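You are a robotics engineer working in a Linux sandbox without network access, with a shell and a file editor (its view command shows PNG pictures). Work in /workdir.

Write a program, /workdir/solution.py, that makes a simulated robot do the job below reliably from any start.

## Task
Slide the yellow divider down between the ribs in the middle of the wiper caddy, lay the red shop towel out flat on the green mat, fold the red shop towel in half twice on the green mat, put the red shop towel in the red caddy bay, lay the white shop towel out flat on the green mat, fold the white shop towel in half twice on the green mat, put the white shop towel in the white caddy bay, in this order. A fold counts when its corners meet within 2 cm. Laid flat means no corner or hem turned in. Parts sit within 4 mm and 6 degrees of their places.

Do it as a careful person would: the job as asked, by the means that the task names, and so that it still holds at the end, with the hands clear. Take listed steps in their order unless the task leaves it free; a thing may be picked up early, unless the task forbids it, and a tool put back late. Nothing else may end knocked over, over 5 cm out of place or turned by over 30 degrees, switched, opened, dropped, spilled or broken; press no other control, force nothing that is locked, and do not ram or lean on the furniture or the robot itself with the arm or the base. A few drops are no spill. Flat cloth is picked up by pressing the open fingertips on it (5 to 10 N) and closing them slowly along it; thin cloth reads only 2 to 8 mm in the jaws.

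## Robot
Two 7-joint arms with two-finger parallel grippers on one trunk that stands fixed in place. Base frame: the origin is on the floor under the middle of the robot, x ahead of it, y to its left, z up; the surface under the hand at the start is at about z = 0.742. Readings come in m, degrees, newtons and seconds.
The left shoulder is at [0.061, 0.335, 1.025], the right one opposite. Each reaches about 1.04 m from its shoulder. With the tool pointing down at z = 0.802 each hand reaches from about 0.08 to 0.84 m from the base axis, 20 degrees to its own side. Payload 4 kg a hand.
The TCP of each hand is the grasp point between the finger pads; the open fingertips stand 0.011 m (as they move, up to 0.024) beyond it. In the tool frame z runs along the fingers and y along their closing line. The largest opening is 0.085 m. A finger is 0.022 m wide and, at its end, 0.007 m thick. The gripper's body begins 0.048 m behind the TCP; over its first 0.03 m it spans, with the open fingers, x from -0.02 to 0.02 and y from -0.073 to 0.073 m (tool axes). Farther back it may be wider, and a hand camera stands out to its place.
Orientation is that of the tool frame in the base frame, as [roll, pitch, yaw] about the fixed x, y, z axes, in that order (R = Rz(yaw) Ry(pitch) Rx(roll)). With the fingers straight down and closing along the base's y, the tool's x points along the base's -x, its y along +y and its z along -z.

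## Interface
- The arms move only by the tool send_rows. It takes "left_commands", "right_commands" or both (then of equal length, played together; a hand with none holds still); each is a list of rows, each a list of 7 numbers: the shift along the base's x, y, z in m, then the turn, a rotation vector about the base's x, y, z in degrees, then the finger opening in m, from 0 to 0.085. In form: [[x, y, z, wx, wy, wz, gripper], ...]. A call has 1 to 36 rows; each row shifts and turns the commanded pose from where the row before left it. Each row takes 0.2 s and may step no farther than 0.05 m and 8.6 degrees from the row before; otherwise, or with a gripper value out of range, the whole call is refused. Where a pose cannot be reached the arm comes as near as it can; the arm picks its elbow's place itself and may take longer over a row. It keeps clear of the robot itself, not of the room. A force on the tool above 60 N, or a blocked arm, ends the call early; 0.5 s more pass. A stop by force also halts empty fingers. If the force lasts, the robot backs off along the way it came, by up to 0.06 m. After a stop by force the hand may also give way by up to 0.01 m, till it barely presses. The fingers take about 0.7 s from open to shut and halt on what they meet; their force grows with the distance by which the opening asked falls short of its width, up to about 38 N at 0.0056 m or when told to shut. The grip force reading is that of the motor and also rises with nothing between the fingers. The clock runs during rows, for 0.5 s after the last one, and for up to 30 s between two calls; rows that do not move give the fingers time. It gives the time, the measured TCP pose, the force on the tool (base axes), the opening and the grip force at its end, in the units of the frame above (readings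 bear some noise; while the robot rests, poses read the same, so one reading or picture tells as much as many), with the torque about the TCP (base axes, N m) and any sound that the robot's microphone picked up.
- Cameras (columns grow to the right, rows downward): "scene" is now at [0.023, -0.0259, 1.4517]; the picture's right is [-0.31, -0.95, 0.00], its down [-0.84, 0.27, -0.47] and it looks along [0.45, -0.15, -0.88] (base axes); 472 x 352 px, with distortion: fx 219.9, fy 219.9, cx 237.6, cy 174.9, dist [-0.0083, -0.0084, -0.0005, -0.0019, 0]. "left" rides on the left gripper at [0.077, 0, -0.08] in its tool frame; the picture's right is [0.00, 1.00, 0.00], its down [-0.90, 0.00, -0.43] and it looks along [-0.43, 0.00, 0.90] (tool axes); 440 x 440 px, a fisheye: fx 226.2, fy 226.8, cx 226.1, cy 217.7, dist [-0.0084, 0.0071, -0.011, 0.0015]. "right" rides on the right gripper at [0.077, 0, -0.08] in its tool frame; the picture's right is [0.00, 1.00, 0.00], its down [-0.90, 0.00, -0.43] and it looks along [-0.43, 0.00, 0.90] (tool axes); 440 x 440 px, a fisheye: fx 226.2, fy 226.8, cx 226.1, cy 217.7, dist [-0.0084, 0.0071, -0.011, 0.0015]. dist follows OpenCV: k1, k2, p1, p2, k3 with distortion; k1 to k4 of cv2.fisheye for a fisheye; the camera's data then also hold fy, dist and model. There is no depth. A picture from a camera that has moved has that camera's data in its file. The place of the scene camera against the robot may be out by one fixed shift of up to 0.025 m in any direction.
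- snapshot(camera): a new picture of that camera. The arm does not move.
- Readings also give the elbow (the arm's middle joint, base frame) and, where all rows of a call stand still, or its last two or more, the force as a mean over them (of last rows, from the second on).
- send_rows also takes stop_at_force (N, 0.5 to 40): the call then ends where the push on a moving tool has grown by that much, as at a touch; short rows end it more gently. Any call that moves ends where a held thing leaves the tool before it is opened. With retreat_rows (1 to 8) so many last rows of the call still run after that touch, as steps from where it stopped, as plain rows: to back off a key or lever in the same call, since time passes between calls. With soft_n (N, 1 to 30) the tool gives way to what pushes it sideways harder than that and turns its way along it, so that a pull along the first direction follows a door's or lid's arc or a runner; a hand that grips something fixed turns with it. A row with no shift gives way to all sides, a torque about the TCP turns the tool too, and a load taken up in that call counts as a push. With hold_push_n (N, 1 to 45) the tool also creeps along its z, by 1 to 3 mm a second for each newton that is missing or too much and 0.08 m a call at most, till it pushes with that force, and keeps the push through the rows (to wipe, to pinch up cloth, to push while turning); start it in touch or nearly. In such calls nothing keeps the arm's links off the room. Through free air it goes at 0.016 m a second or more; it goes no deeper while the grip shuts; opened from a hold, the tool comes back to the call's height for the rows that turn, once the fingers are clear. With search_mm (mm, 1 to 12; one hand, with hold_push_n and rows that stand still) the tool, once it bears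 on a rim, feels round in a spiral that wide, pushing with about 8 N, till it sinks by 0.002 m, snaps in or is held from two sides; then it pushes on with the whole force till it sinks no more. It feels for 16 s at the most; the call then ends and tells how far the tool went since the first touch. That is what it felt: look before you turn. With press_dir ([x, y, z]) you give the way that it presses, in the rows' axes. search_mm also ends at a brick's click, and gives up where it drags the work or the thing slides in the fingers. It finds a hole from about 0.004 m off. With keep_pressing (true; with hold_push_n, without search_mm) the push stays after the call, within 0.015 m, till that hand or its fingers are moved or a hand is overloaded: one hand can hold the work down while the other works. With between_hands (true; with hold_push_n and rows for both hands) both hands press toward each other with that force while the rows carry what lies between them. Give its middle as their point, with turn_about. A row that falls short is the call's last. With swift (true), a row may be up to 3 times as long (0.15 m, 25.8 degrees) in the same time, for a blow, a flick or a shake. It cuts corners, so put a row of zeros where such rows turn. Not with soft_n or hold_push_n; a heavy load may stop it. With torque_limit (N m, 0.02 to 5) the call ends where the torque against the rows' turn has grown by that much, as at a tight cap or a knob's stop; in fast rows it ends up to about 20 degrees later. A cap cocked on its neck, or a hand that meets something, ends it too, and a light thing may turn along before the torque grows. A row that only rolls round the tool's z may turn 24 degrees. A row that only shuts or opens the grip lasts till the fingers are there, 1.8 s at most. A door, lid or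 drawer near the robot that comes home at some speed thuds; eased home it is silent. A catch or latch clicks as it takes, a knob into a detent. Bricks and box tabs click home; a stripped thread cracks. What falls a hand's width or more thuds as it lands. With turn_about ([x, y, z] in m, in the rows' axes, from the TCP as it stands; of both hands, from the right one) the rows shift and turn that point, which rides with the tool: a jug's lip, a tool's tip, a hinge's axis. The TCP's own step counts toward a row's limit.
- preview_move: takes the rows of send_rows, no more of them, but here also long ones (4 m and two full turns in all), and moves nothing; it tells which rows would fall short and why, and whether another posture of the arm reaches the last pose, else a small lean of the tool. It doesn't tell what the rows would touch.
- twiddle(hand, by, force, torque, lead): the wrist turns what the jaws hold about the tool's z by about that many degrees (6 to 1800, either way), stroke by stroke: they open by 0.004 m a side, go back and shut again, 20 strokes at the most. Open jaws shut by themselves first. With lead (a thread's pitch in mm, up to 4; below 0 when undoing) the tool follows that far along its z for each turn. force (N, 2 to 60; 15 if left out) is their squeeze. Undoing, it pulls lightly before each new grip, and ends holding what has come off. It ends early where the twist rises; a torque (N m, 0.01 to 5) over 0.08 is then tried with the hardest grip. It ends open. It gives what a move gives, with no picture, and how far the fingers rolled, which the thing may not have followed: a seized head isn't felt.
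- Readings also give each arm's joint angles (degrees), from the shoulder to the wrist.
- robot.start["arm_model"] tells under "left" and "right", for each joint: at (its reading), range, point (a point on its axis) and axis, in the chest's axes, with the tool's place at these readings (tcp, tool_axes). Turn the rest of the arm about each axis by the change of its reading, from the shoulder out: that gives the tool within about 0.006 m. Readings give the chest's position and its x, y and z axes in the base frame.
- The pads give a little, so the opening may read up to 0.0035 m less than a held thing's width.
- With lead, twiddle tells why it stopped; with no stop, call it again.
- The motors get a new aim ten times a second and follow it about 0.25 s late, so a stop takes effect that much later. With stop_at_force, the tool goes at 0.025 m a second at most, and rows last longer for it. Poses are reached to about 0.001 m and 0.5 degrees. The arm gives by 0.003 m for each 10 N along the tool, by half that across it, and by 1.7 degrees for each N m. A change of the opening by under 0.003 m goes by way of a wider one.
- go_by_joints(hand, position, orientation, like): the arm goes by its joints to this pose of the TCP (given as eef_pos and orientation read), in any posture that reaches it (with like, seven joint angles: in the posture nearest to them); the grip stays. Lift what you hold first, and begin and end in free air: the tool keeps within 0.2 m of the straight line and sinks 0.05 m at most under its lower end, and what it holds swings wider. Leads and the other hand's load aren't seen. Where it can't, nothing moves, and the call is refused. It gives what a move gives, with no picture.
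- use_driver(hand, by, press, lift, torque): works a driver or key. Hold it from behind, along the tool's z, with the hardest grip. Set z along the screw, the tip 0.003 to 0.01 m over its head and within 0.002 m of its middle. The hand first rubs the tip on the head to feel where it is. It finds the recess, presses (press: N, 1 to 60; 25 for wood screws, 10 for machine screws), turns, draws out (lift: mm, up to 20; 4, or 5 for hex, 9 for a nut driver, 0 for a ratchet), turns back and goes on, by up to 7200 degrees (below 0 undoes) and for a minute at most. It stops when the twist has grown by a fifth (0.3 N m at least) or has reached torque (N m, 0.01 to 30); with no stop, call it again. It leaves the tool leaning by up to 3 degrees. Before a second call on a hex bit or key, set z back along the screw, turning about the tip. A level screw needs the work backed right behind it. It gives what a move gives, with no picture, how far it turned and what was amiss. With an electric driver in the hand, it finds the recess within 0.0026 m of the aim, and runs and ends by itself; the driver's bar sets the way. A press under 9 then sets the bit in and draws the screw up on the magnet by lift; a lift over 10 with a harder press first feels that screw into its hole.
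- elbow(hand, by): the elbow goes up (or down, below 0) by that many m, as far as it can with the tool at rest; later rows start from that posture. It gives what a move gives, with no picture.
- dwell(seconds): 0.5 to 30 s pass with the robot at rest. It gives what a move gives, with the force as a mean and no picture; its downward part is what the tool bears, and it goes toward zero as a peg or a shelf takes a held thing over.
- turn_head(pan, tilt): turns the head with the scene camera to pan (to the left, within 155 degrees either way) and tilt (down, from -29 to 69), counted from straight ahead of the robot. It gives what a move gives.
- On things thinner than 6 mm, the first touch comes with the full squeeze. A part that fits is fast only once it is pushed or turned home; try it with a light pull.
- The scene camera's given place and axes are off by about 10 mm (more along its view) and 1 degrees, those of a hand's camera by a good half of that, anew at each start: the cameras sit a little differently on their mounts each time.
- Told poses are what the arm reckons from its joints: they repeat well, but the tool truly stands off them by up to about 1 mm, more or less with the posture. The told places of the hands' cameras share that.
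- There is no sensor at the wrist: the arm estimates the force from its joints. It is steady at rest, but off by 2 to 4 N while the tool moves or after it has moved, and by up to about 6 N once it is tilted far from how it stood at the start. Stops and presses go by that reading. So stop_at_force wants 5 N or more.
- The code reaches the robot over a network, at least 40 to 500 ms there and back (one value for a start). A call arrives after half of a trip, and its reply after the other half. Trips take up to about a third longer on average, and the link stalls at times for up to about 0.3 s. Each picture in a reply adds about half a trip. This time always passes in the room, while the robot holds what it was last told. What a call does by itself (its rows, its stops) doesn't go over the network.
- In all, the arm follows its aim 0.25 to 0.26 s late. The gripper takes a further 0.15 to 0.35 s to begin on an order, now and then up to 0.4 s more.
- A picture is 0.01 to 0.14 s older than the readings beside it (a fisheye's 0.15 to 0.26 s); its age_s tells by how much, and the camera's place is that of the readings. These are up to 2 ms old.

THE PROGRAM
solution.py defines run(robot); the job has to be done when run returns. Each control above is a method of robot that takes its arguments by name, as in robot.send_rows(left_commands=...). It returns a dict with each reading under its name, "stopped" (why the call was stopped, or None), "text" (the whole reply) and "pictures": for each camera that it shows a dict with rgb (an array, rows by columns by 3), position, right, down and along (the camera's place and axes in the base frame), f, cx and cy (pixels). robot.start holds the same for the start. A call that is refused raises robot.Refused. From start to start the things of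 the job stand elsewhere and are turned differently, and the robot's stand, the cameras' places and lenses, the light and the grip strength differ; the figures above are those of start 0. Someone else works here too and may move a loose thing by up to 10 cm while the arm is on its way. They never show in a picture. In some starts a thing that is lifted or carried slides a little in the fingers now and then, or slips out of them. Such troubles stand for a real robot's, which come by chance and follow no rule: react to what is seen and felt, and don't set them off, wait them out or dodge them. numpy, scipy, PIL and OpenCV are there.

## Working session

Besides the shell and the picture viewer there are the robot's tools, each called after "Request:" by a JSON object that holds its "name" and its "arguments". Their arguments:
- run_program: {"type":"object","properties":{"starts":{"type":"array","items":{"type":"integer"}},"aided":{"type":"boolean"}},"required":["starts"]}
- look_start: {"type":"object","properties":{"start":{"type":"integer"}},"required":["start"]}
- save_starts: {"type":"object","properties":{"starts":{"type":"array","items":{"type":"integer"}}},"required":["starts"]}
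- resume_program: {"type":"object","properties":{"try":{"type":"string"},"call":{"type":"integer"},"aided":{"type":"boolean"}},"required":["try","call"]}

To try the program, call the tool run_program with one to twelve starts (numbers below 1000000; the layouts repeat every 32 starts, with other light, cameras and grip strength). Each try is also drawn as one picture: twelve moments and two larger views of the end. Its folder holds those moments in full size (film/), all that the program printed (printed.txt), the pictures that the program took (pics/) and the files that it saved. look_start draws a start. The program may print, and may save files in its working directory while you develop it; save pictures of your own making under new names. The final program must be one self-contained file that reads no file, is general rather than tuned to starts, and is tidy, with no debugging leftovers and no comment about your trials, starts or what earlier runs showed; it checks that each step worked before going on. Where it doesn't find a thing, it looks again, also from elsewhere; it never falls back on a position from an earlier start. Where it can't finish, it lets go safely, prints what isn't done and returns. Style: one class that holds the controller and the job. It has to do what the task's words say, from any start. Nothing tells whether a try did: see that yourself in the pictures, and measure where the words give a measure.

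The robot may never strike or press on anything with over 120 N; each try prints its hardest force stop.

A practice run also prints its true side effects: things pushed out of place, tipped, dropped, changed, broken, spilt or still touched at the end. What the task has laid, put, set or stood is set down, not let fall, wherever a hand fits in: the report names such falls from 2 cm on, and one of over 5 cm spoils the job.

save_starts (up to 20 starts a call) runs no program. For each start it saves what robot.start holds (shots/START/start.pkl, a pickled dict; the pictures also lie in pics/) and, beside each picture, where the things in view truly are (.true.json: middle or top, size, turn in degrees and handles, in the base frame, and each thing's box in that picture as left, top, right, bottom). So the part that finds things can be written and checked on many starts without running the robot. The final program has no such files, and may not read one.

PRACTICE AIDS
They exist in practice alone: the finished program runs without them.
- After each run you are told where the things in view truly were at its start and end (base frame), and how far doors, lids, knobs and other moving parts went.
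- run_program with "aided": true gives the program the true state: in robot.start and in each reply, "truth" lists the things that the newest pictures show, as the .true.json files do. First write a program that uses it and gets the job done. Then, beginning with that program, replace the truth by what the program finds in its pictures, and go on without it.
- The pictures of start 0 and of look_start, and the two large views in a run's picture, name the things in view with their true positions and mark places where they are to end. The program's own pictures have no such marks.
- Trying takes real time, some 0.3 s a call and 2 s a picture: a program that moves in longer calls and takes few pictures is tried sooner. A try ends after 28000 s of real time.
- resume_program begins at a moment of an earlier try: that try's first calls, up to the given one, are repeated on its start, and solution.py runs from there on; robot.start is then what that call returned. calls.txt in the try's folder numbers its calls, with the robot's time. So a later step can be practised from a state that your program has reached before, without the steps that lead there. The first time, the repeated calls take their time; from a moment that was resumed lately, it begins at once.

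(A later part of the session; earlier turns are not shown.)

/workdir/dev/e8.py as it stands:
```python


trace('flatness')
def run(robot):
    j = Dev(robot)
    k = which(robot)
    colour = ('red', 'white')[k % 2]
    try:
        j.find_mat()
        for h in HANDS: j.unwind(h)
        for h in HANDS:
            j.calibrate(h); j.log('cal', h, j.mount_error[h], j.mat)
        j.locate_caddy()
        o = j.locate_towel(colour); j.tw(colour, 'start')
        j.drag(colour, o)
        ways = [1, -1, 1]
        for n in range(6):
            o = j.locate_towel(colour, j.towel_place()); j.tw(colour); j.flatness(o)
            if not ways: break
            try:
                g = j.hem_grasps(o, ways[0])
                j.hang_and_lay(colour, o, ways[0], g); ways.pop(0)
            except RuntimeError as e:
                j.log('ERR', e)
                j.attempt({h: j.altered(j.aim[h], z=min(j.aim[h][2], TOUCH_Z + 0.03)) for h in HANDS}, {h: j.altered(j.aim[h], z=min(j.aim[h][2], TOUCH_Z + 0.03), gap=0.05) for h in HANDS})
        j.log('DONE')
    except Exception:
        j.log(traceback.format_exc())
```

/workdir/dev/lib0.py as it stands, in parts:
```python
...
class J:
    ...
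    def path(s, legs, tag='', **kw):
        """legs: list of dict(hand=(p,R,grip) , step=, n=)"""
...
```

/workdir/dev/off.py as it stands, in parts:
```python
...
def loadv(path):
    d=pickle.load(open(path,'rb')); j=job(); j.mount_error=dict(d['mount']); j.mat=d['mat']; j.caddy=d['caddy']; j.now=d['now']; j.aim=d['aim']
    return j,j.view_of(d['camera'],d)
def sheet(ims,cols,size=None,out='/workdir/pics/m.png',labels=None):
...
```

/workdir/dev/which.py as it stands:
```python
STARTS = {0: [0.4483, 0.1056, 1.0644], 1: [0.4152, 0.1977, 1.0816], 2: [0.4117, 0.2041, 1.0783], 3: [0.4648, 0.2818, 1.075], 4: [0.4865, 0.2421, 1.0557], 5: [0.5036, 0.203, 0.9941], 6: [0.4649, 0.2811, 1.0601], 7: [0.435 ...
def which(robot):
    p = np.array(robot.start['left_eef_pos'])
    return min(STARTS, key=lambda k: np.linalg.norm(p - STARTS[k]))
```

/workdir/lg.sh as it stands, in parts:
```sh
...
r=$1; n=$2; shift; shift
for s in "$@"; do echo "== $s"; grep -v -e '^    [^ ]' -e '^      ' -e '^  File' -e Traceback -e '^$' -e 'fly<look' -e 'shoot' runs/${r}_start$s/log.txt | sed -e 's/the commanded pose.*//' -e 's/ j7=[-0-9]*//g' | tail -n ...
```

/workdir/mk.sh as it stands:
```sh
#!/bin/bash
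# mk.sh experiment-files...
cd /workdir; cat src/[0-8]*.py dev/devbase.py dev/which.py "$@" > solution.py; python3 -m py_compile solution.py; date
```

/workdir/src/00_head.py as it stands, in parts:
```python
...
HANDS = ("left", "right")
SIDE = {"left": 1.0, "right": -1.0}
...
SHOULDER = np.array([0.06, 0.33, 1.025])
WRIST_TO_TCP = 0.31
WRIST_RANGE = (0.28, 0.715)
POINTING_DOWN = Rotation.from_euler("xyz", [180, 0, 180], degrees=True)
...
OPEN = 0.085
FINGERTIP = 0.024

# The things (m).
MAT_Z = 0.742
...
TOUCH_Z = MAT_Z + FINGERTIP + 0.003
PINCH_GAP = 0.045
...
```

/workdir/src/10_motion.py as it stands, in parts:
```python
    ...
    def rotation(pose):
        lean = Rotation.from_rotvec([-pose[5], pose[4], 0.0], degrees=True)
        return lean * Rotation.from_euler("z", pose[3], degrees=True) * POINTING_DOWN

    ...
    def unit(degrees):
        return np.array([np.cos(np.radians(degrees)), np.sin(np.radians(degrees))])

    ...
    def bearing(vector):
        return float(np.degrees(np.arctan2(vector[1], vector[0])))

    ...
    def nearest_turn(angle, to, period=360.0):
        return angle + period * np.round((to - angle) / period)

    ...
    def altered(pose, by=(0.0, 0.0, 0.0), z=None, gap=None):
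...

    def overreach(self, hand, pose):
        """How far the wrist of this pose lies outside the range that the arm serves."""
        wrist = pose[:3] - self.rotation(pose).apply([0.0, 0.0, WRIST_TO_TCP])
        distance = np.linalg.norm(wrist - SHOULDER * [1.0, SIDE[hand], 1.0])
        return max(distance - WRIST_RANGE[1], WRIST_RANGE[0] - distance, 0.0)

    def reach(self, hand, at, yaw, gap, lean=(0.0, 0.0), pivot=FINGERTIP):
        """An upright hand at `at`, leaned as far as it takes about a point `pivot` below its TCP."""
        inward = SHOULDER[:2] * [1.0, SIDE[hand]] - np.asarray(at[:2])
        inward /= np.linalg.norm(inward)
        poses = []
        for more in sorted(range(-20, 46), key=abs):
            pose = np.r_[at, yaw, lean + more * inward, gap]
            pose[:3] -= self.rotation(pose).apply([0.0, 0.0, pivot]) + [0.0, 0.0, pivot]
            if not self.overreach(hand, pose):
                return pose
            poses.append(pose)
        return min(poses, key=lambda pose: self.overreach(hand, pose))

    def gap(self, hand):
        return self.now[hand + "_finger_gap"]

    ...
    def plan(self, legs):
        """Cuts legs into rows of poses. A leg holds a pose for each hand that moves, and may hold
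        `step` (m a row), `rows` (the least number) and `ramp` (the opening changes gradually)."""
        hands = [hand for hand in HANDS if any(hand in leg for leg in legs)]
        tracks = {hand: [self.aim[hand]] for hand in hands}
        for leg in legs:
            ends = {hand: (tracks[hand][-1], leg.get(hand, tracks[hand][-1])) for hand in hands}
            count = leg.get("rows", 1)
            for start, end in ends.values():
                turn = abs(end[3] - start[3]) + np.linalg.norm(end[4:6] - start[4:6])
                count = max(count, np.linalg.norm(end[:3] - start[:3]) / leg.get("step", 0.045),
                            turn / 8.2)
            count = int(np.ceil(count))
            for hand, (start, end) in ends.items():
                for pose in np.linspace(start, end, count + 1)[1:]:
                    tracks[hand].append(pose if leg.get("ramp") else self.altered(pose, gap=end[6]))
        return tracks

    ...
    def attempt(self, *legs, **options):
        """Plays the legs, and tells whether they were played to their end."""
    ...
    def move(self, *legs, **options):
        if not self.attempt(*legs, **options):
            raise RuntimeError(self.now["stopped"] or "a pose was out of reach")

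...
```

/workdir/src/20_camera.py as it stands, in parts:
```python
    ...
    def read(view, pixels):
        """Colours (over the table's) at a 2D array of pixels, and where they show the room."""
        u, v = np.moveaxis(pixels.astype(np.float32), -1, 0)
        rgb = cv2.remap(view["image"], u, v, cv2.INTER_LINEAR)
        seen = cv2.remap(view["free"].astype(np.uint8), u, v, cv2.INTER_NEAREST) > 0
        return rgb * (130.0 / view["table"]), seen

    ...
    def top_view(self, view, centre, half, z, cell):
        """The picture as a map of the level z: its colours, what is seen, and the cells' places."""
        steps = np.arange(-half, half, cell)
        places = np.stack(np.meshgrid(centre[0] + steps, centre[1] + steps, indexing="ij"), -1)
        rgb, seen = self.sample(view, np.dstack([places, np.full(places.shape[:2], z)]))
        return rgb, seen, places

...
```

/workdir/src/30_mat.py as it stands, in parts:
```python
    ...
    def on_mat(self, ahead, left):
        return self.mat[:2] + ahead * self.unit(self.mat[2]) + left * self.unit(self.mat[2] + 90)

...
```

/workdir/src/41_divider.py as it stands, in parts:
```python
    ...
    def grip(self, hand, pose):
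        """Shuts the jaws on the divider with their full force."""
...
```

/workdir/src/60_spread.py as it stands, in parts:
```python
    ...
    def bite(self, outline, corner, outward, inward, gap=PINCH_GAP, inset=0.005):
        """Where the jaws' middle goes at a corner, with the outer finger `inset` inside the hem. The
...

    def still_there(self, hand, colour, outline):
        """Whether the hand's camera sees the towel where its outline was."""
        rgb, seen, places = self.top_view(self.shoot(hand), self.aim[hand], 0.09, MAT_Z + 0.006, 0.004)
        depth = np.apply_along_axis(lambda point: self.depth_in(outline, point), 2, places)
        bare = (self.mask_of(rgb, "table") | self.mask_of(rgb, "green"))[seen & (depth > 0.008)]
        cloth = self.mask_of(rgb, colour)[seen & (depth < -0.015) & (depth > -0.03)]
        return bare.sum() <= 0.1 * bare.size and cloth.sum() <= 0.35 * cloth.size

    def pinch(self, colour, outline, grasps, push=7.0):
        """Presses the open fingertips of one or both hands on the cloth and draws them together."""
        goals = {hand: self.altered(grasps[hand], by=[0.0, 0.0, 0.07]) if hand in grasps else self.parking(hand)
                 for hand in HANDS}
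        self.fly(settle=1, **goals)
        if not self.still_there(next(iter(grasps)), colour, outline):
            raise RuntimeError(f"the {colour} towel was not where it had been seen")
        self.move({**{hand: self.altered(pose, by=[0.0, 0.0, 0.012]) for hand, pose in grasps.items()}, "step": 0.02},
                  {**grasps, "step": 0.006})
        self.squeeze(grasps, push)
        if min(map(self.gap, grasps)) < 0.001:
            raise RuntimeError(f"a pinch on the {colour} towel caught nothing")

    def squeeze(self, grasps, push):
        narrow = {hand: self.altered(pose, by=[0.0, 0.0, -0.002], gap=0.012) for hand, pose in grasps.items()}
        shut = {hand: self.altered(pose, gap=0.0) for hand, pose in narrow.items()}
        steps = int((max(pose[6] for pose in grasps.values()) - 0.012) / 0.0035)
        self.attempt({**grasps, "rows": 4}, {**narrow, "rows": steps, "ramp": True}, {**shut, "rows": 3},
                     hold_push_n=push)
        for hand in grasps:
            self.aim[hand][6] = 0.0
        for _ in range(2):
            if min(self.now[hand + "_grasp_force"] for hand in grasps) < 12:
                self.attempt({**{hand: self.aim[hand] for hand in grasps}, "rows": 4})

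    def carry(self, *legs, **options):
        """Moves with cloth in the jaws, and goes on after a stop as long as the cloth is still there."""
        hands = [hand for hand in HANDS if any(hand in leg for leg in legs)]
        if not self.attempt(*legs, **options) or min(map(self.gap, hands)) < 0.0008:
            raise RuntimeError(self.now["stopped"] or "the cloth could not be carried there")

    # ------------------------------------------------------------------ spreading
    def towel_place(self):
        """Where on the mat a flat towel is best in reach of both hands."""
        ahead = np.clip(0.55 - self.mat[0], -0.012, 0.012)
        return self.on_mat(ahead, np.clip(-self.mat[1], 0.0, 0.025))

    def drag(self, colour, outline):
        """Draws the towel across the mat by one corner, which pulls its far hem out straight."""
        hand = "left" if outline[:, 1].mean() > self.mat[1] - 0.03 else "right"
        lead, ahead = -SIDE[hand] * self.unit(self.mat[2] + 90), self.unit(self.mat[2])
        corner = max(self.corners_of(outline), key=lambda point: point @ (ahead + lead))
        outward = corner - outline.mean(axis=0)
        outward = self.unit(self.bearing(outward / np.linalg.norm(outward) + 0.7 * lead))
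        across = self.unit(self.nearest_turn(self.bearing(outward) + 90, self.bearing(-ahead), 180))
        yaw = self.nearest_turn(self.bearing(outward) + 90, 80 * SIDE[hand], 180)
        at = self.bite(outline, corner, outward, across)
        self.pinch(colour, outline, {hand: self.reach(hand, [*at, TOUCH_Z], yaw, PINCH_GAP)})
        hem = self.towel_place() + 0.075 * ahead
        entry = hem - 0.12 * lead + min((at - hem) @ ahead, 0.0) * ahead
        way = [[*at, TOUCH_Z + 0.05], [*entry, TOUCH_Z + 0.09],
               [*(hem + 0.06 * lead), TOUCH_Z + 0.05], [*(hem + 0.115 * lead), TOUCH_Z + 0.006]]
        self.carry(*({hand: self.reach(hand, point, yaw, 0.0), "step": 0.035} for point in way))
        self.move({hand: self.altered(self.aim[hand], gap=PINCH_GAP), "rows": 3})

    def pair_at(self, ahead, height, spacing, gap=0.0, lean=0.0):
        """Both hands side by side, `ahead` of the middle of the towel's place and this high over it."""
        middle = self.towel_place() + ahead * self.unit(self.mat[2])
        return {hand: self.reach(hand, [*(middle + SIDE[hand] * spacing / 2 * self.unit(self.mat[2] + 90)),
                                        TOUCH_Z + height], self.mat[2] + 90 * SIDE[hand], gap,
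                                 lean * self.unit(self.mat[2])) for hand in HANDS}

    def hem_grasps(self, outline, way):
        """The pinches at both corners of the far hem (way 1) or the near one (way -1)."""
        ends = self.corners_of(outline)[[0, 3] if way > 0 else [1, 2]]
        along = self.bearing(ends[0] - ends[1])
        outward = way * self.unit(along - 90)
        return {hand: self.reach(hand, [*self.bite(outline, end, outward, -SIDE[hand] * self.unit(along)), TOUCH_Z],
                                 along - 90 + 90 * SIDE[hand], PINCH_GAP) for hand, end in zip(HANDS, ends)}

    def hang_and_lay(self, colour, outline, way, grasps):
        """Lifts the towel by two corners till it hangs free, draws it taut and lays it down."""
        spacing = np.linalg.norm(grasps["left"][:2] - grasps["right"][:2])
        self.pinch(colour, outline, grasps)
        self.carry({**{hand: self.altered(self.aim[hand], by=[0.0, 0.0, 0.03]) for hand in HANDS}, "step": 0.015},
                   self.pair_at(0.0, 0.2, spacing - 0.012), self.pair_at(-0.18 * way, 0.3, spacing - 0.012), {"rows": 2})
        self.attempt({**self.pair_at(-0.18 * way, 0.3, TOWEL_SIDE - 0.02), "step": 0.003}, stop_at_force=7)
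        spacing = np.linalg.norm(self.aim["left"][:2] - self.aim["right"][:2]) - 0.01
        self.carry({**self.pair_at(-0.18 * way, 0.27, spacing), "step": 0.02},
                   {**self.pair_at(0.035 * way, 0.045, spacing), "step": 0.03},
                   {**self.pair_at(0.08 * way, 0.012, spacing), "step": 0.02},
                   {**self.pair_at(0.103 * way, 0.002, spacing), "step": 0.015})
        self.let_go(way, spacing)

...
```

Request:
{"name": "run_program", "arguments": {"starts": [0,3,6,8,21,23], "aided": true}}

```text
start 0: the program ran to its end; ended at 179 s after 68 calls; force stops 0; side effects: none; picture: runs/013_start0/film.png
truly, at the start (base frame, m): yellow divider middle [0.709, -0.208, 0.774], turned -84.0 degrees; red shop towel middle [0.43, 0.181, 0.754], its own corners [[0.352, 0.239, 0.746], [0.381, 0.156, 0.766], [0.532, 0.128, 0.741], [0.481, 0.27, 0.741]], 28% lying open; green mat top [0.483, -0.14, 0.742], turned -90.0 degrees; red caddy bay top [0.62, -0.475, 0.744], turned -90.0 degrees; white shop towel middle [0.657, 0.178, 0.751], its own corners [[0.567, 0.087, 0.741], [0.718, 0.078, 0.741], [0.767, 0.245, 0.741], [0.629, 0.257, 0.759]], 33% lying open; white caddy bay top [0.42, -0.475, 0.744], turned -90.0 degrees; wiper caddy middle [0.52, -0.475, 0.762], turned -90.0 degrees; divider rest middle [0.709, -0.208, 0.751], turned -84.0 degrees
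truly, at the end (base frame, m): yellow divider middle [0.709, -0.208, 0.774], turned -84.0 degrees; red shop towel middle [0.505, -0.114, 0.745], its own corners [[0.362, 0.039, 0.743], [0.369, -0.255, 0.743], [0.63, -0.253, 0.743], [0.573, 0.026, 0.743]], 85% lying open; green mat top [0.483, -0.14, 0.742], turned -90.0 degrees; red caddy bay top [0.62, -0.475, 0.744], turned -90.0 degrees; white shop towel middle [0.657, 0.177, 0.751], its own corners [[0.578, 0.071, 0.742], [0.718, 0.078, 0.741], [0.767, 0.245, 0.741], [0.629, 0.256, 0.759]], 34% lying open; white caddy bay top [0.42, -0.475, 0.744], turned -90.0 degrees; divider rest middle [0.709, -0.208, 0.751], turned -84.0 degrees; wiper caddy middle [0.52, -0.475, 0.762], turned -90.0 degrees

start 3: the program ran to its end; ended at 69 s after 29 calls; force stops 0; side effects: none; picture: runs/013_start3/film.png
truly, at the start (base frame, m): yellow divider middle [0.84, -0.081, 0.774], turned -69.0 degrees; red shop towel middle [0.538, 0.328, 0.754], its own corners [[0.468, 0.396, 0.746], [0.486, 0.31, 0.767], [0.632, 0.263, 0.741], [0.599, 0.41, 0.741]], 27% lying open; green mat top [0.583, -0.04, 0.742], turned -90.0 degrees; red caddy bay top [0.72, -0.375, 0.744], turned -90.0 degrees; white shop towel middle [0.779, 0.315, 0.751], its own corners [[0.72, 0.202, 0.741], [0.866, 0.238, 0.741], [0.857, 0.402, 0.741], [0.728, 0.383, 0.76]], 33% lying open; white caddy bay top [0.52, -0.375, 0.744], turned -90.0 degrees; wiper caddy middle [0.62, -0.375, 0.762], turned -90.0 degrees
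truly, at the end (base frame, m): yellow divider middle [0.84, -0.081, 0.774], turned -69.0 degrees; red shop towel middle [0.538, 0.328, 0.754], its own corners [[0.468, 0.396, 0.746], [0.486, 0.31, 0.767], [0.632, 0.263, 0.741], [0.599, 0.41, 0.741]], 27% lying open; green mat top [0.583, -0.04, 0.742], turned -90.0 degrees; red caddy bay top [0.72, -0.375, 0.744], turned -90.0 degrees; white shop towel middle [0.779, 0.315, 0.751], its own corners [[0.72, 0.202, 0.741], [0.866, 0.238, 0.741], [0.857, 0.402, 0.741], [0.728, 0.383, 0.76]], 33% lying open; white caddy bay top [0.52, -0.375, 0.744], turned -90.0 degrees; wiper caddy middle [0.62, -0.375, 0.762], turned -90.0 degrees; divider rest middle [0.84, -0.081, 0.751], turned -69.0 degrees

start 6: the program ran to its end; ended at 203 s after 68 calls; force stops 0; side effects: none; picture: runs/013_start6/film.png
truly, at the start (base frame, m): yellow divider middle [0.821, -0.046, 0.774], turned -90.0 degrees; red shop towel middle [0.474, 0.388, 0.754], its own corners [[0.406, 0.459, 0.746], [0.421, 0.371, 0.767], [0.564, 0.318, 0.741], [0.539, 0.466, 0.741]], 28% lying open; green mat top [0.582, 0.01, 0.742], turned -90.0 degrees; red caddy bay top [0.72, -0.325, 0.744], turned -90.0 degrees; white shop towel middle [0.75, 0.337, 0.751], its own corners [[0.651, 0.256, 0.742], [0.799, 0.232, 0.741], [0.852, 0.384, 0.741], [0.729, 0.419, 0.759]], 33% lying open; white caddy bay top [0.52, -0.325, 0.744], turned -90.0 degrees
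truly, at the end (base frame, m): yellow divider middle [0.821, -0.046, 0.774], turned -90.0 degrees; red shop towel middle [0.572, 0.012, 0.744], its own corners [[0.436, 0.172, 0.743], [0.42, -0.122, 0.743], [0.666, -0.138, 0.743], [0.646, 0.153, 0.743]], 88% lying open; green mat top [0.582, 0.01, 0.742], turned -90.0 degrees; red caddy bay top [0.72, -0.325, 0.744], turned -90.0 degrees; white shop towel middle [0.75, 0.337, 0.751], its own corners [[0.663, 0.238, 0.742], [0.799, 0.232, 0.741], [0.852, 0.384, 0.741], [0.729, 0.419, 0.759]], 34% lying open; white caddy bay top [0.52, -0.325, 0.744], turned -90.0 degrees; divider rest middle [0.821, -0.046, 0.751], turned -90.0 degrees; wiper caddy middle [0.62, -0.325, 0.762], turned -90.0 degrees

start 8: the program ran to its end; ended at 255 s after 83 calls; force stops 0; side effects: shop wiper is still touched; picture: runs/013_start8/film.png
truly, at the start (base frame, m): yellow divider middle [0.854, -0.209, 0.774], turned -92.0 degrees; red shop towel middle [0.518, 0.114, 0.754], its own corners [[0.467, 0.198, 0.747], [0.463, 0.11, 0.767], [0.59, 0.025, 0.741], [0.598, 0.176, 0.741]], 28% lying open; green mat top [0.583, -0.19, 0.742], turned -90.0 degrees; red caddy bay top [0.72, -0.525, 0.744], turned -90.0 degrees; white shop towel middle [0.782, 0.15, 0.751], its own corners [[0.675, 0.08, 0.741], [0.819, 0.039, 0.741], [0.889, 0.185, 0.741], [0.771, 0.233, 0.76]], 33% lying open; white caddy bay top [0.52, -0.525, 0.744], turned -90.0 degrees; wiper caddy middle [0.62, -0.525, 0.762], turned -90.0 degrees; divider rest middle [0.854, -0.209, 0.751], turned -92.0 degrees
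truly, at the end (base frame, m): yellow divider middle [0.854, -0.209, 0.774], turned -92.0 degrees; red shop towel middle [0.63, -0.167, 0.746], its own corners [[0.529, 0.01, 0.743], [0.573, -0.18, 0.744], [0.685, -0.343, 0.743], [0.785, -0.064, 0.745]], 78% lying open; green mat top [0.583, -0.19, 0.742], turned -90.0 degrees; red caddy bay top [0.72, -0.525, 0.744], turned -90.0 degrees; white shop towel middle [0.782, 0.149, 0.751], its own corners [[0.679, 0.069, 0.741], [0.819, 0.039, 0.741], [0.889, 0.185, 0.741], [0.771, 0.233, 0.759]], 33% lying open; white caddy bay top [0.52, -0.525, 0.744], turned -90.0 degrees; divider rest middle [0.854, -0.209, 0.751], turned -92.0 degrees; wiper caddy middle [0.62, -0.525, 0.762], turned -90.0 degrees

start 21: the program ran to its end; ended at 64 s after 29 calls; force stops 0; side effects: none; picture: runs/013_start21/film.png
truly, at the start (base frame, m): yellow divider middle [0.859, -0.176, 0.774], turned -70.0 degrees; red shop towel middle [0.545, 0.285, 0.754], its own corners [[0.467, 0.346, 0.747], [0.496, 0.262, 0.766], [0.645, 0.229, 0.741], [0.597, 0.372, 0.741]], 27% lying open; green mat top [0.583, -0.09, 0.742], turned -90.0 degrees; red caddy bay top [0.72, -0.425, 0.744], turned -90.0 degrees; white shop towel middle [0.793, 0.301, 0.751], its own corners [[0.719, 0.197, 0.741], [0.869, 0.212, 0.741], [0.881, 0.373, 0.741], [0.754, 0.377, 0.758]], 33% lying open; white caddy bay top [0.52, -0.425, 0.744], turned -90.0 degrees; wiper caddy middle [0.62, -0.425, 0.762], turned -90.0 degrees
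truly, at the end (base frame, m): yellow divider middle [0.859, -0.176, 0.774], turned -70.0 degrees; red shop towel middle [0.545, 0.285, 0.754], its own corners [[0.467, 0.346, 0.747], [0.496, 0.262, 0.766], [0.645, 0.229, 0.741], [0.597, 0.372, 0.741]], 27% lying open; green mat top [0.583, -0.09, 0.742], turned -90.0 degrees; red caddy bay top [0.72, -0.425, 0.744], turned -90.0 degrees; white shop towel middle [0.793, 0.301, 0.751], its own corners [[0.719, 0.197, 0.741], [0.869, 0.212, 0.741], [0.881, 0.373, 0.741], [0.754, 0.377, 0.758]], 33% lying open; white caddy bay top [0.52, -0.425, 0.744], turned -90.0 degrees; wiper caddy middle [0.62, -0.425, 0.762], turned -90.0 degrees

start 23: the program ran to its end; ended at 61 s after 29 calls; force stops 0; side effects: none; picture: runs/013_start23/film.png
truly, at the start (base frame, m): yellow divider middle [0.757, -0.262, 0.774], turned -88.0 degrees; red shop towel middle [0.445, 0.104, 0.754], its own corners [[0.377, 0.175, 0.748], [0.392, 0.089, 0.767], [0.535, 0.034, 0.741], [0.509, 0.183, 0.741]], 27% lying open; green mat top [0.483, -0.19, 0.742], turned -90.0 degrees; red caddy bay top [0.62, -0.525, 0.744], turned -90.0 degrees; white shop towel middle [0.675, 0.201, 0.751], its own corners [[0.592, 0.104, 0.741], [0.742, 0.106, 0.741], [0.775, 0.268, 0.741], [0.641, 0.278, 0.76]], 33% lying open; white caddy bay top [0.42, -0.525, 0.744], turned -90.0 degrees; wiper caddy middle [0.52, -0.525, 0.762], turned -90.0 degrees; divider rest middle [0.757, -0.262, 0.751], turned -88.0 degrees
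truly, at the end (base frame, m): yellow divider middle [0.757, -0.262, 0.774], turned -88.0 degrees; red shop towel middle [0.445, 0.104, 0.754], its own corners [[0.377, 0.175, 0.748], [0.392, 0.089, 0.767], [0.535, 0.034, 0.741], [0.509, 0.183, 0.741]], 27% lying open; green mat top [0.483, -0.19, 0.742], turned -90.0 degrees; red caddy bay top [0.62, -0.525, 0.744], turned -90.0 degrees; white shop towel middle [0.675, 0.201, 0.751], its own corners [[0.592, 0.104, 0.741], [0.742, 0.106, 0.741], [0.775, 0.268, 0.741], [0.641, 0.278, 0.76]], 33% lying open; white caddy bay top [0.42, -0.525, 0.744], turned -90.0 degrees; wiper caddy middle [0.52, -0.525, 0.762], turned -90.0 degrees
```

```bash
cd /workdir; grep -h "out of reach," runs/013_start{3,21,23}/log.txt | sed 's/F=\[[^]]*\]//g' | cut -c1-330 | head -3; for s in 0 6 8; do echo == $s; grep -h -e TRUTH -e ERR -e squeeze -e '!!' runs/013_start$s/log.txt | sed -e 's/F=\[[^]]*\]//g' -e 's/the commanded.*//' -e 's/j7=[-0-9]*//g' -e 's/\[0\.[^]]*\], *//g'| cut -c1-210; done
cat > tv.py <<'E'
# tv.py run pattern cols size starts... : top views of the mat from the saved looks
import sys; sys.path.insert(0,'/workdir/dev')
from off import *
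run,pat,cols,size=sys.argv[1],sys.argv[2],int(sys.argv[3]),int(sys.argv[4])
ims=[];lab=[]
for s in sys.argv[5:]:
    s,_,sl=s.partition(':'); sl=slice(*[int(x) if x else None for x in sl.split(':')]) if sl else slice(None)
    fs=[f for f in sorted(glob.glob(f'/workdir/runs/{run}_start{s}/v*{pat}*.pkl')) if int(f.split('/v')[-1][:4])>22]
    for f in fs[sl]:
        j,v=loadv(f); rgb,seen,pl=j.top_view(v,j.mat,0.21,MAT_Z+0.002,0.42/size)
        ims.append((rgb*v['table']/130*1.15)[::-1,::-1]); lab.append(s+' '+f.split('/v')[-1][:4])
sheet(ims,cols,labels=lab)
E
python3 tv.py 013 right_look 7 230 0 6 8
```

```text
[25] t=56.8 fly<pinch | l15 [0.9856, 0.3698, 0.9504]  gap=45.2 g=0.1 j7=104 | r15 [0.4502, -0.5502, 1.0126]  gap=85.3 g=0.0 j7=118 !! left hand out of reach, approached as far as the arm can: row 2 (row 2: joint 4 at its end (1 is at the shoulder); short by 0.01 m and 2.0 degrees)
[29] t=68.5 fly<pinch | l23 [0.923, 0.2876, 0.922]  gap=45.2 g=0.1 j7=140 | r23 [0.4499, -0.55, 1.0121]  gap=85.3 g=0.1 j7=119 !! left hand out of reach, approached as far as the arm can: row 13 (row 13: joint 4 at its end (1 is at the shoulder); short by 0.013 m and 1.0 degrees)
[25] t=52.2 fly<pinch | l15 [0.9842, 0.3578, 0.9545]  gap=45.2 g=0.0 j7=102 | r15 [0.4498, -0.5503, 1.0125]  gap=85.2 g=0.1 j7=118 !! left hand out of reach, approached as far as the arm can: row 2 (row 2: joint 4 at its end (1 is at the shoulder); short by 0.012 m and 2.0 degrees)
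== 0
   TRUTH start red [[0.481, 0.27, 0.741]] open 0.28 top 0.783
[26] t=58.0 squeeze<pinch | l16 [0.5017, 0.1387, 0.7658]  gap=2.4 g=9.1 
[27] t=59.5 squeeze<pinch | l4 [0.5017, 0.1387, 0.7658]  gap=2.4 g=10.0 
[28] t=60.9 squeeze<pinch | l4 [0.5017, 0.1387, 0.7658]  gap=2.4 g=9.8 
   TRUTH  red [[0.621, -0.001, 0.747]] open 0.52 top 0.776
[36] t=90.8 squeeze<pinch | l16 [0.5909, -0.0159, 0.7673]  gap=2.1 g=7.3  | r16 [0.5716, -0.2404, 0.7677]  gap=2.4 g=7.3 
[37] t=92.3 squeeze<pinch | l4 [0.5909, -0.0159, 0.7673]  gap=2.1 g=7.5  | r4 [0.5716, -0.2404, 0.7677]  gap=2.4 g=7.4 
[38] t=93.8 squeeze<pinch | l4 [0.5909, -0.0159, 0.7673]  gap=2.1 g=6.9  | r4 [0.5716, -0.2404, 0.7677]  gap=2.4 g=7.0 
[40] t=100.2 hang_and_lay<run | l11 [0.315, 0.0146, 1.0691]  gap=2.1 g=7.0  | r11 [0.3152, -0.2444, 1.0689]  gap=2.4 g=5.6  !! stopped in row 11 (right hand): the force on the tool changed by as much as was ask
   TRUTH  red [[0.573, 0.023, 0.743]] open 0.83 top 0.758
[48] t=126.1 squeeze<pinch | l16 [0.3902, 0.0111, 0.7673]  gap=2.4 g=6.6  | r16 [0.3961, -0.2473, 0.7671]  gap=2.4 g=4.6 
[49] t=127.5 squeeze<pinch | l4 [0.3902, 0.0111, 0.7673]  gap=2.4 g=7.2  | r4 [0.3961, -0.2473, 0.7671]  gap=2.4 g=5.0 
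[50] t=128.9 squeeze<pinch | l4 [0.3902, 0.0111, 0.7673]  gap=2.4 g=7.4  | r4 [0.3961, -0.2473, 0.7671]  gap=2.4 g=4.8 
   TRUTH  red [[0.634, 0.032, 0.743]] open 0.89 top 0.757
[60] t=159.9 squeeze<pinch | l16 [0.6028, 0.0105, 0.7675]  gap=2.1 g=37.8  | r16 [0.5992, -0.2408, 0.7673]  gap=2.4 g=6.1 
[61] t=161.3 squeeze<pinch | l4 [0.6028, 0.0105, 0.7675]  gap=2.1 g=37.9  | r4 [0.5992, -0.2408, 0.7673]  gap=2.4 g=5.5 
[62] t=162.8 squeeze<pinch | l4 [0.6028, 0.0105, 0.7675]  gap=2.1 g=37.5  | r4 [0.5992, -0.2408, 0.7673]  gap=2.4 g=5.5 
[64] t=168.8 hang_and_lay<run | l7 [0.3132, 0.0178, 1.07]  gap=2.1 g=37.9  | r7 [0.3144, -0.2486, 1.0694]  gap=2.4 g=5.5  !! stopped in row 7 (right hand): the force on the tool changed by as much as was asked;
   TRUTH  red [[0.573, 0.026, 0.743]] open 0.85 top 0.766
== 6
   TRUTH start red [[0.539, 0.466, 0.741]] open 0.28 top 0.783
[26] t=76.0 squeeze<pinch | l16 [0.5367, 0.3312, 0.7669]  gap=3.1 g=4.5 
[27] t=77.7 squeeze<pinch | l4 [0.5367, 0.3312, 0.7669]  gap=3.1 g=4.7 
[28] t=79.3 squeeze<pinch | l4 [0.5367, 0.3312, 0.7669]  gap=3.1 g=4.3 
   TRUTH  red [[0.737, 0.113, 0.745]] open 0.6 top 0.783
[36] t=107.2 squeeze<pinch | l16 [0.7011, 0.1024, 0.7685]  gap=3.5 g=2.9  | r16 [0.6522, -0.1162, 0.7721]  gap=2.3 g=22.7 
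[37] t=108.9 squeeze<pinch | l4 [0.7011, 0.1024, 0.7685]  gap=3.5 g=2.7  | r4 [0.6522, -0.1162, 0.7721]  gap=2.3 g=22.6 
[38] t=110.5 squeeze<pinch | l4 [0.7011, 0.1024, 0.7685]  gap=3.5 g=3.5  | r4 [0.6522, -0.1162, 0.7721]  gap=2.3 g=23.2 
[40] t=117.6 hang_and_lay<run | l11 [0.3899, 0.1406, 1.0686]  gap=2.0 g=22.8  | r11 [0.3906, -0.1211, 1.0693]  gap=2.3 g=23.2  !! stopped in row 11 (left hand): the force on the tool changed by as much as was a
   TRUTH  red [[0.649, 0.153, 0.743]] open 0.85 top 0.771
[48] t=145.7 squeeze<pinch | l16 [0.4694, 0.1395, 0.7679]  gap=3.1 g=2.9  | r16 [0.469, -0.122, 0.7671]  gap=2.3 g=3.8 
[49] t=147.3 squeeze<pinch | l4 [0.4694, 0.1395, 0.7679]  gap=3.1 g=2.3  | r4 [0.469, -0.122, 0.7671]  gap=2.3 g=4.7 
[50] t=149.0 squeeze<pinch | l4 [0.4694, 0.1395, 0.7679]  gap=3.1 g=2.8  | r4 [0.469, -0.122, 0.7671]  gap=2.3 g=4.0 
   TRUTH  red [[0.712, 0.162, 0.743]] open 0.9 top 0.757
[60] t=182.2 squeeze<pinch | l16 [0.6788, 0.1419, 0.7684]  gap=3.9 g=2.4  | r16 [0.6877, -0.1105, 0.7673]  gap=4.3 g=2.7 
[61] t=183.9 squeeze<pinch | l4 [0.6788, 0.1419, 0.7684]  gap=3.9 g=3.0  | r4 [0.6877, -0.1105, 0.7673]  gap=4.3 g=3.3 
[62] t=185.5 squeeze<pinch | l4 [0.6788, 0.1419, 0.7684]  gap=3.9 g=2.4  | r4 [0.6877, -0.1105, 0.7673]  gap=4.3 g=3.1 
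[64] t=191.6 hang_and_lay<run | l6 [0.3895, 0.1412, 1.0677]  gap=2.0 g=23.0  | r6 [0.3904, -0.1214, 1.0684]  gap=2.0 g=23.3  !! stopped in row 6 (left hand): the force on the tool changed by as much as was aske
   TRUTH  red [[0.646, 0.153, 0.743]] open 0.88 top 0.756
== 8
   TRUTH start red [[0.598, 0.176, 0.741]] open 0.28 top 0.783
[26] t=53.0 squeeze<pinch | l16 [0.5597, 0.0418, 0.7653]  gap=3.2 g=8.4 
[27] t=54.5 squeeze<pinch | l4 [0.5597, 0.0418, 0.7653]  gap=3.2 g=7.9 
[28] t=55.9 squeeze<pinch | l4 [0.5597, 0.0418, 0.7653]  gap=3.2 g=8.8 
   TRUTH  red [[0.745, -0.047, 0.749]] open 0.73 top 0.768
[36] t=83.5 squeeze<pinch | l16 [0.7097, -0.0586, 0.7669]  gap=0.0 g=21.8  | r16 [0.6582, -0.2937, 0.7679]  gap=2.6 g=10.8 
[37] t=84.9 squeeze<pinch | l4 [0.7097, -0.0586, 0.7669]  gap=0.0 g=20.7  | r4 [0.6582, -0.2937, 0.7679]  gap=2.6 g=10.1 
[38] t=86.3 squeeze<pinch | l4 [0.7097, -0.0586, 0.7669]  gap=0.0 g=20.9  | r4 [0.6582, -0.2937, 0.7679]  gap=2.6 g=10.2 
ERR a pinch on the red towel caught nothing
   TRUTH  red [[0.755, -0.052, 0.749]] open 0.76 top 0.768
[45] t=114.4 squeeze<pinch | l16 [0.7192, -0.0619, 0.7672]  gap=0.0 g=21.4  | r16 [0.6543, -0.3057, 0.7681]  gap=3.2 g=4.6 
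[46] t=115.8 squeeze<pinch | l4 [0.7192, -0.0619, 0.7672]  gap=0.0 g=20.7  | r4 [0.6543, -0.3057, 0.7681]  gap=3.2 g=4.5 
[47] t=117.2 squeeze<pinch | l4 [0.7192, -0.0619, 0.7672]  gap=0.0 g=20.7  | r4 [0.6543, -0.3057, 0.7681]  gap=3.2 g=4.6 
ERR a pinch on the red towel caught nothing
   TRUTH  red [[0.765, -0.056, 0.749]] open 0.77 top 0.768
[54] t=151.6 squeeze<pinch | l16 [0.7333, -0.0659, 0.7673]  gap=0.0 g=1.1  | r16 [0.6507, -0.3087, 0.7684]  gap=2.6 g=11.7  !! stopped in row 14 (left hand): the held thing left the tool; 
[55] t=153.1 squeeze<pinch | l4 [0.7333, -0.0659, 0.7673]  gap=0.0 g=1.4  | r4 [0.6507, -0.3087, 0.7685]  gap=2.6 g=11.4 
[56] t=154.5 squeeze<pinch | l4 [0.7334, -0.0659, 0.7673]  gap=0.0 g=1.5  | r4 [0.6507, -0.3087, 0.7685]  gap=2.6 g=11.4 
ERR a pinch on the red towel caught nothing
   TRUTH  red [[0.774, -0.06, 0.749]] open 0.78 top 0.765
[63] t=183.8 squeeze<pinch | l16 [0.7417, -0.0704, 0.7671]  gap=0.0 g=7.7  | r16 [0.6519, -0.3105, 0.7682]  gap=2.9 g=2.8  !! stopped in row 14 (left hand): the held thing left the tool; 
[64] t=185.3 squeeze<pinch | l4 [0.7416, -0.0704, 0.7672]  gap=0.0 g=20.5  | r4 [0.6519, -0.3105, 0.7683]  gap=2.9 g=2.9 
[65] t=186.7 squeeze<pinch | l4 [0.7416, -0.0704, 0.7672]  gap=0.0 g=21.0  | r4 [0.6519, -0.3105, 0.7683]  gap=2.9 g=2.8 
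ERR a pinch on the red towel caught nothing
   TRUTH  red [[0.773, -0.06, 0.748]] open 0.78 top 0.762
[72] t=211.1 squeeze<pinch | l16 [0.7408, -0.0691, 0.7676]  gap=0.0 g=2.2  | r16 [0.6538, -0.3153, 0.7681]  gap=2.9 g=1.8  !! stopped in row 14 (left hand): the held thing left the tool; 
[73] t=212.5 squeeze<pinch | l4 [0.7409, -0.0692, 0.7676]  gap=0.0 g=2.8  | r4 [0.6538, -0.3153, 0.7681]  gap=2.6 g=26.3 
[74] t=213.9 squeeze<pinch | l4 [0.7409, -0.0692, 0.7676]  gap=0.0 g=2.8  | r4 [0.6538, -0.3153, 0.7681]  gap=2.6 g=25.6 
ERR a pinch on the red towel caught nothing
   TRUTH  red [[0.784, -0.065, 0.747]] open 0.79 top 0.759
[81] t=251.9 squeeze<pinch | l16 [0.7535, -0.0719, 0.767]  gap=0.0 g=20.9  | r16 [0.6586, -0.3166, 0.7682]  gap=3.2 g=0.7  !! stopped in row 14 (left hand): the held thing left the tool; 
[82] t=253.4 squeeze<pinch | l4 [0.7534, -0.0719, 0.767]  gap=0.0 g=20.6  | r4 [0.6586, -0.3166, 0.7682]  gap=1.9 g=25.4 
ERR a pinch on the red towel caught nothing
```

View /workdir/pics/m.png

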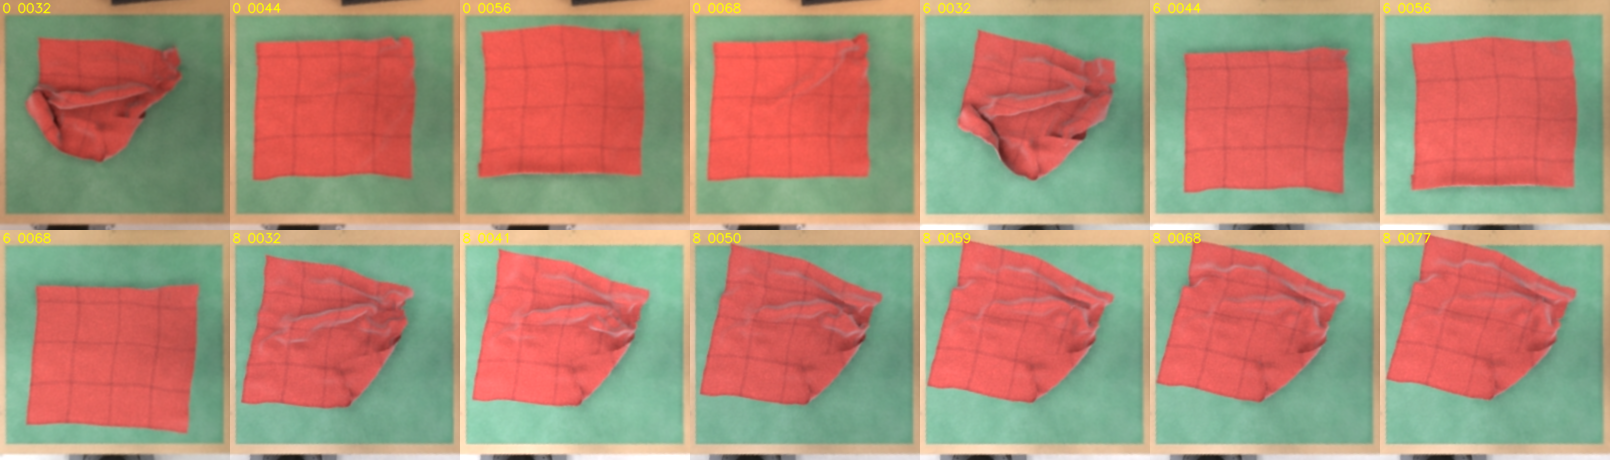

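```bash
cd /workdir && python3 - <<'E'
s=open('src/00_head.py').read()
s=s.replace("WRIST_RANGE = (0.28, 0.715)","WRIST_RANGE = (0.275, 0.718)").replace("FINGERTIP = 0.024\n","FINGERTIP = 0.024\nFINGER_WIDTH = 0.022\n")
open('src/00_head.py','w').write(s)
s=open('src/10_motion.py').read()
a=s.index('    def overreach'); b=s.index('    def reach(')
s=s[:a]+'''    def shortfall(self, hand, pose):
        """The shift that brings the wrist of this pose into the range that the arm serves."""
        arm = pose[:3] - self.rotation(pose).apply([0.0, 0.0, WRIST_TO_TCP]) - SHOULDER * [1.0, SIDE[hand], 1.0]
        length = np.linalg.norm(arm)
        return arm * (np.clip(length, *WRIST_RANGE) / length - 1.0)

    def overreach(self, hand, pose):
        return np.linalg.norm(self.shortfall(hand, pose))

    def within_reach(self, hand, pose):
        shift = self.shortfall(hand, pose)
        return self.altered(pose, by=shift * max(1.0 - 0.006 / (np.linalg.norm(shift) + 1e-9), 0.0))

'''+s[b:]
s=s.replace('''                    tracks[hand].append(pose if leg.get("ramp") else self.altered(pose, gap=end[6]))
''','''                    pose = self.within_reach(hand, pose) if hand in leg else pose
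                    tracks[hand].append(pose if leg.get("ramp") else self.altered(pose, gap=end[6]))
''')
s=s.replace('leg.get("step", 0.045)','leg.get("step", 0.042)')
open('src/10_motion.py','w').write(s)

s=open('src/60_spread.py').read()
s=s.replace('''    def still_there''','''    def touching(self, hand, at, yaws, gap=PINCH_GAP):
        """The pose that sets both fingertips down at `at`. To reach it the hand may lean, but only
        about the jaws' closing line, since both fingers have to bear on the cloth."""
        poses = []
        for lean, yaw in itertools.product(sorted(range(-24, 46, 3), key=abs), yaws):
            pose = np.r_[at, MAT_Z + 0.003, yaw, lean * self.unit(yaw), gap]
            pose[:3] -= self.rotation(pose).apply([0.0, 0.0, FINGERTIP])
            edge = np.clip(lean / 10, -1, 1) * FINGER_WIDTH / 2 * np.cos(np.radians(lean))
            pose[:3] += np.r_[-0.6 * edge * self.unit(yaw), FINGER_WIDTH / 2 * abs(np.sin(np.radians(lean)))]
            poses.append(pose)
        return min(poses, key=lambda pose: max(self.overreach(hand, pose), 0.003))

    def still_there''')
a=s.index('    def squeeze'); b=s.index('    def carry')
s=s[:a]+'''    def squeeze(self, grasps, push):
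        """Shuts the jaws slowly while they press on the cloth, then takes a firm grip."""
        narrow = {hand: self.altered(pose, by=[0.0, 0.0, -0.002], gap=0.004) for hand, pose in grasps.items()}
        shut = {hand: self.altered(pose, gap=0.0) for hand, pose in narrow.items()}
        steps = int((max(pose[6] for pose in grasps.values()) - 0.004) / 0.0035)
        self.attempt({**grasps, "rows": 4}, {**narrow, "rows": steps, "ramp": True}, {**narrow, "rows": 3},
                     {**shut, "rows": 2}, hold_push_n=push)
        for hand in grasps:
            self.aim[hand][6] = 0.0
        for _ in range(2):
            weak = [hand for hand in grasps if self.now[hand + "_grasp_force"] < 13]
            if weak:
                self.attempt({hand: self.altered(self.aim[hand], gap=self.gap(hand) + 0.0032) for hand in weak},
                             {**{hand: self.aim[hand] for hand in weak}, "rows": 3})
        for hand in grasps:
            self.aim[hand][6] = 0.0

'''+s[b:]
s=s.replace('''        goals = {hand: self.altered(grasps[hand], by=[0.0, 0.0, 0.07]) if''','''        goals = {hand: self.altered(grasps[hand], by=[0.0, 0.0, 0.06]) if''')
s=s.replace('''        yaw = self.nearest_turn(self.bearing(outward) + 90, 80 * SIDE[hand], 180)
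        at = self.bite(outline, corner, outward, across)
        self.pinch(colour, outline, {hand: self.reach(hand, [*at, TOUCH_Z], yaw, PINCH_GAP)})
''','''        yaws = [self.nearest_turn(self.bearing(outward) + 90, way * SIDE[hand], 180) for way in (80, 160)]
        at = self.bite(outline, corner, outward, across)
        self.pinch(colour, outline, {hand: self.touching(hand, at, yaws)})
        yaw = self.aim[hand][3]
''')
a=s.index('        return {hand: self.reach(hand, [*self.bite'); b=s.index('    def hang_and_lay')
s=s[:a]+'''        return {hand: self.touching(hand, self.bite(outline, end, outward, -SIDE[hand] * self.unit(along)),
                                    [along - 90 + 90 * SIDE[hand]]) for hand, end in zip(HANDS, ends)}

'''+s[b:]
s=s.replace('''        ahead = np.clip(0.55 - self.mat[0], -0.012, 0.012)
        return self.on_mat(ahead, np.clip(-self.mat[1], 0.0, 0.025))''','''        return self.on_mat(np.clip((0.533 - self.mat[0]) / 3, -0.015, 0.015), np.clip(-self.mat[1] / 5, 0.0, 0.028))''')
a=s.index('        spacing = np.linalg.norm(self.aim["left"][:2] - self.aim["right"][:2]) - 0.01')
s=s[:a]+'''        spacing = np.linalg.norm(self.aim["left"][:2] - self.aim["right"][:2]) - 0.005
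        self.carry({**self.pair_at(-0.18 * way, 0.27, spacing), "step": 0.02},
                   {**self.pair_at(0.035 * way, 0.055, spacing), "step": 0.03},
                   {**self.pair_at(0.083 * way, 0.032, spacing), "step": 0.02})
        self.let_go(way, spacing)

    def let_go(self, way, spacing):
        """Sets the pinched hem straight down and strokes its pleat open with the parting fingers."""
        def pressing(ahead, gap):
            return {hand: self.touching(hand, pose[:2] + self.rotation(pose).apply([0.0, 0.0, FINGERTIP])[:2], [pose[3]], gap)
                    for hand, pose in self.pair_at(ahead * way, 0.0, spacing).items()}

        self.carry({**pressing(0.083, 0.0), "step": 0.008})
        self.attempt({**pressing(0.083, 0.0), "rows": 3}, {**pressing(0.115, PINCH_GAP), "rows": 11, "ramp": True},
                     {**pressing(0.12, PINCH_GAP), "rows": 2}, hold_push_n=4)
        self.move({**{hand: self.altered(self.aim[hand], by=[0.0, 0.0, 0.03], gap=PINCH_GAP) for hand in HANDS}, "step": 0.015})
'''
open('src/60_spread.py','w').write(s)
E
./mk.sh dev/e8.py
```

```text
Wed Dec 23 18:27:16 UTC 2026
```

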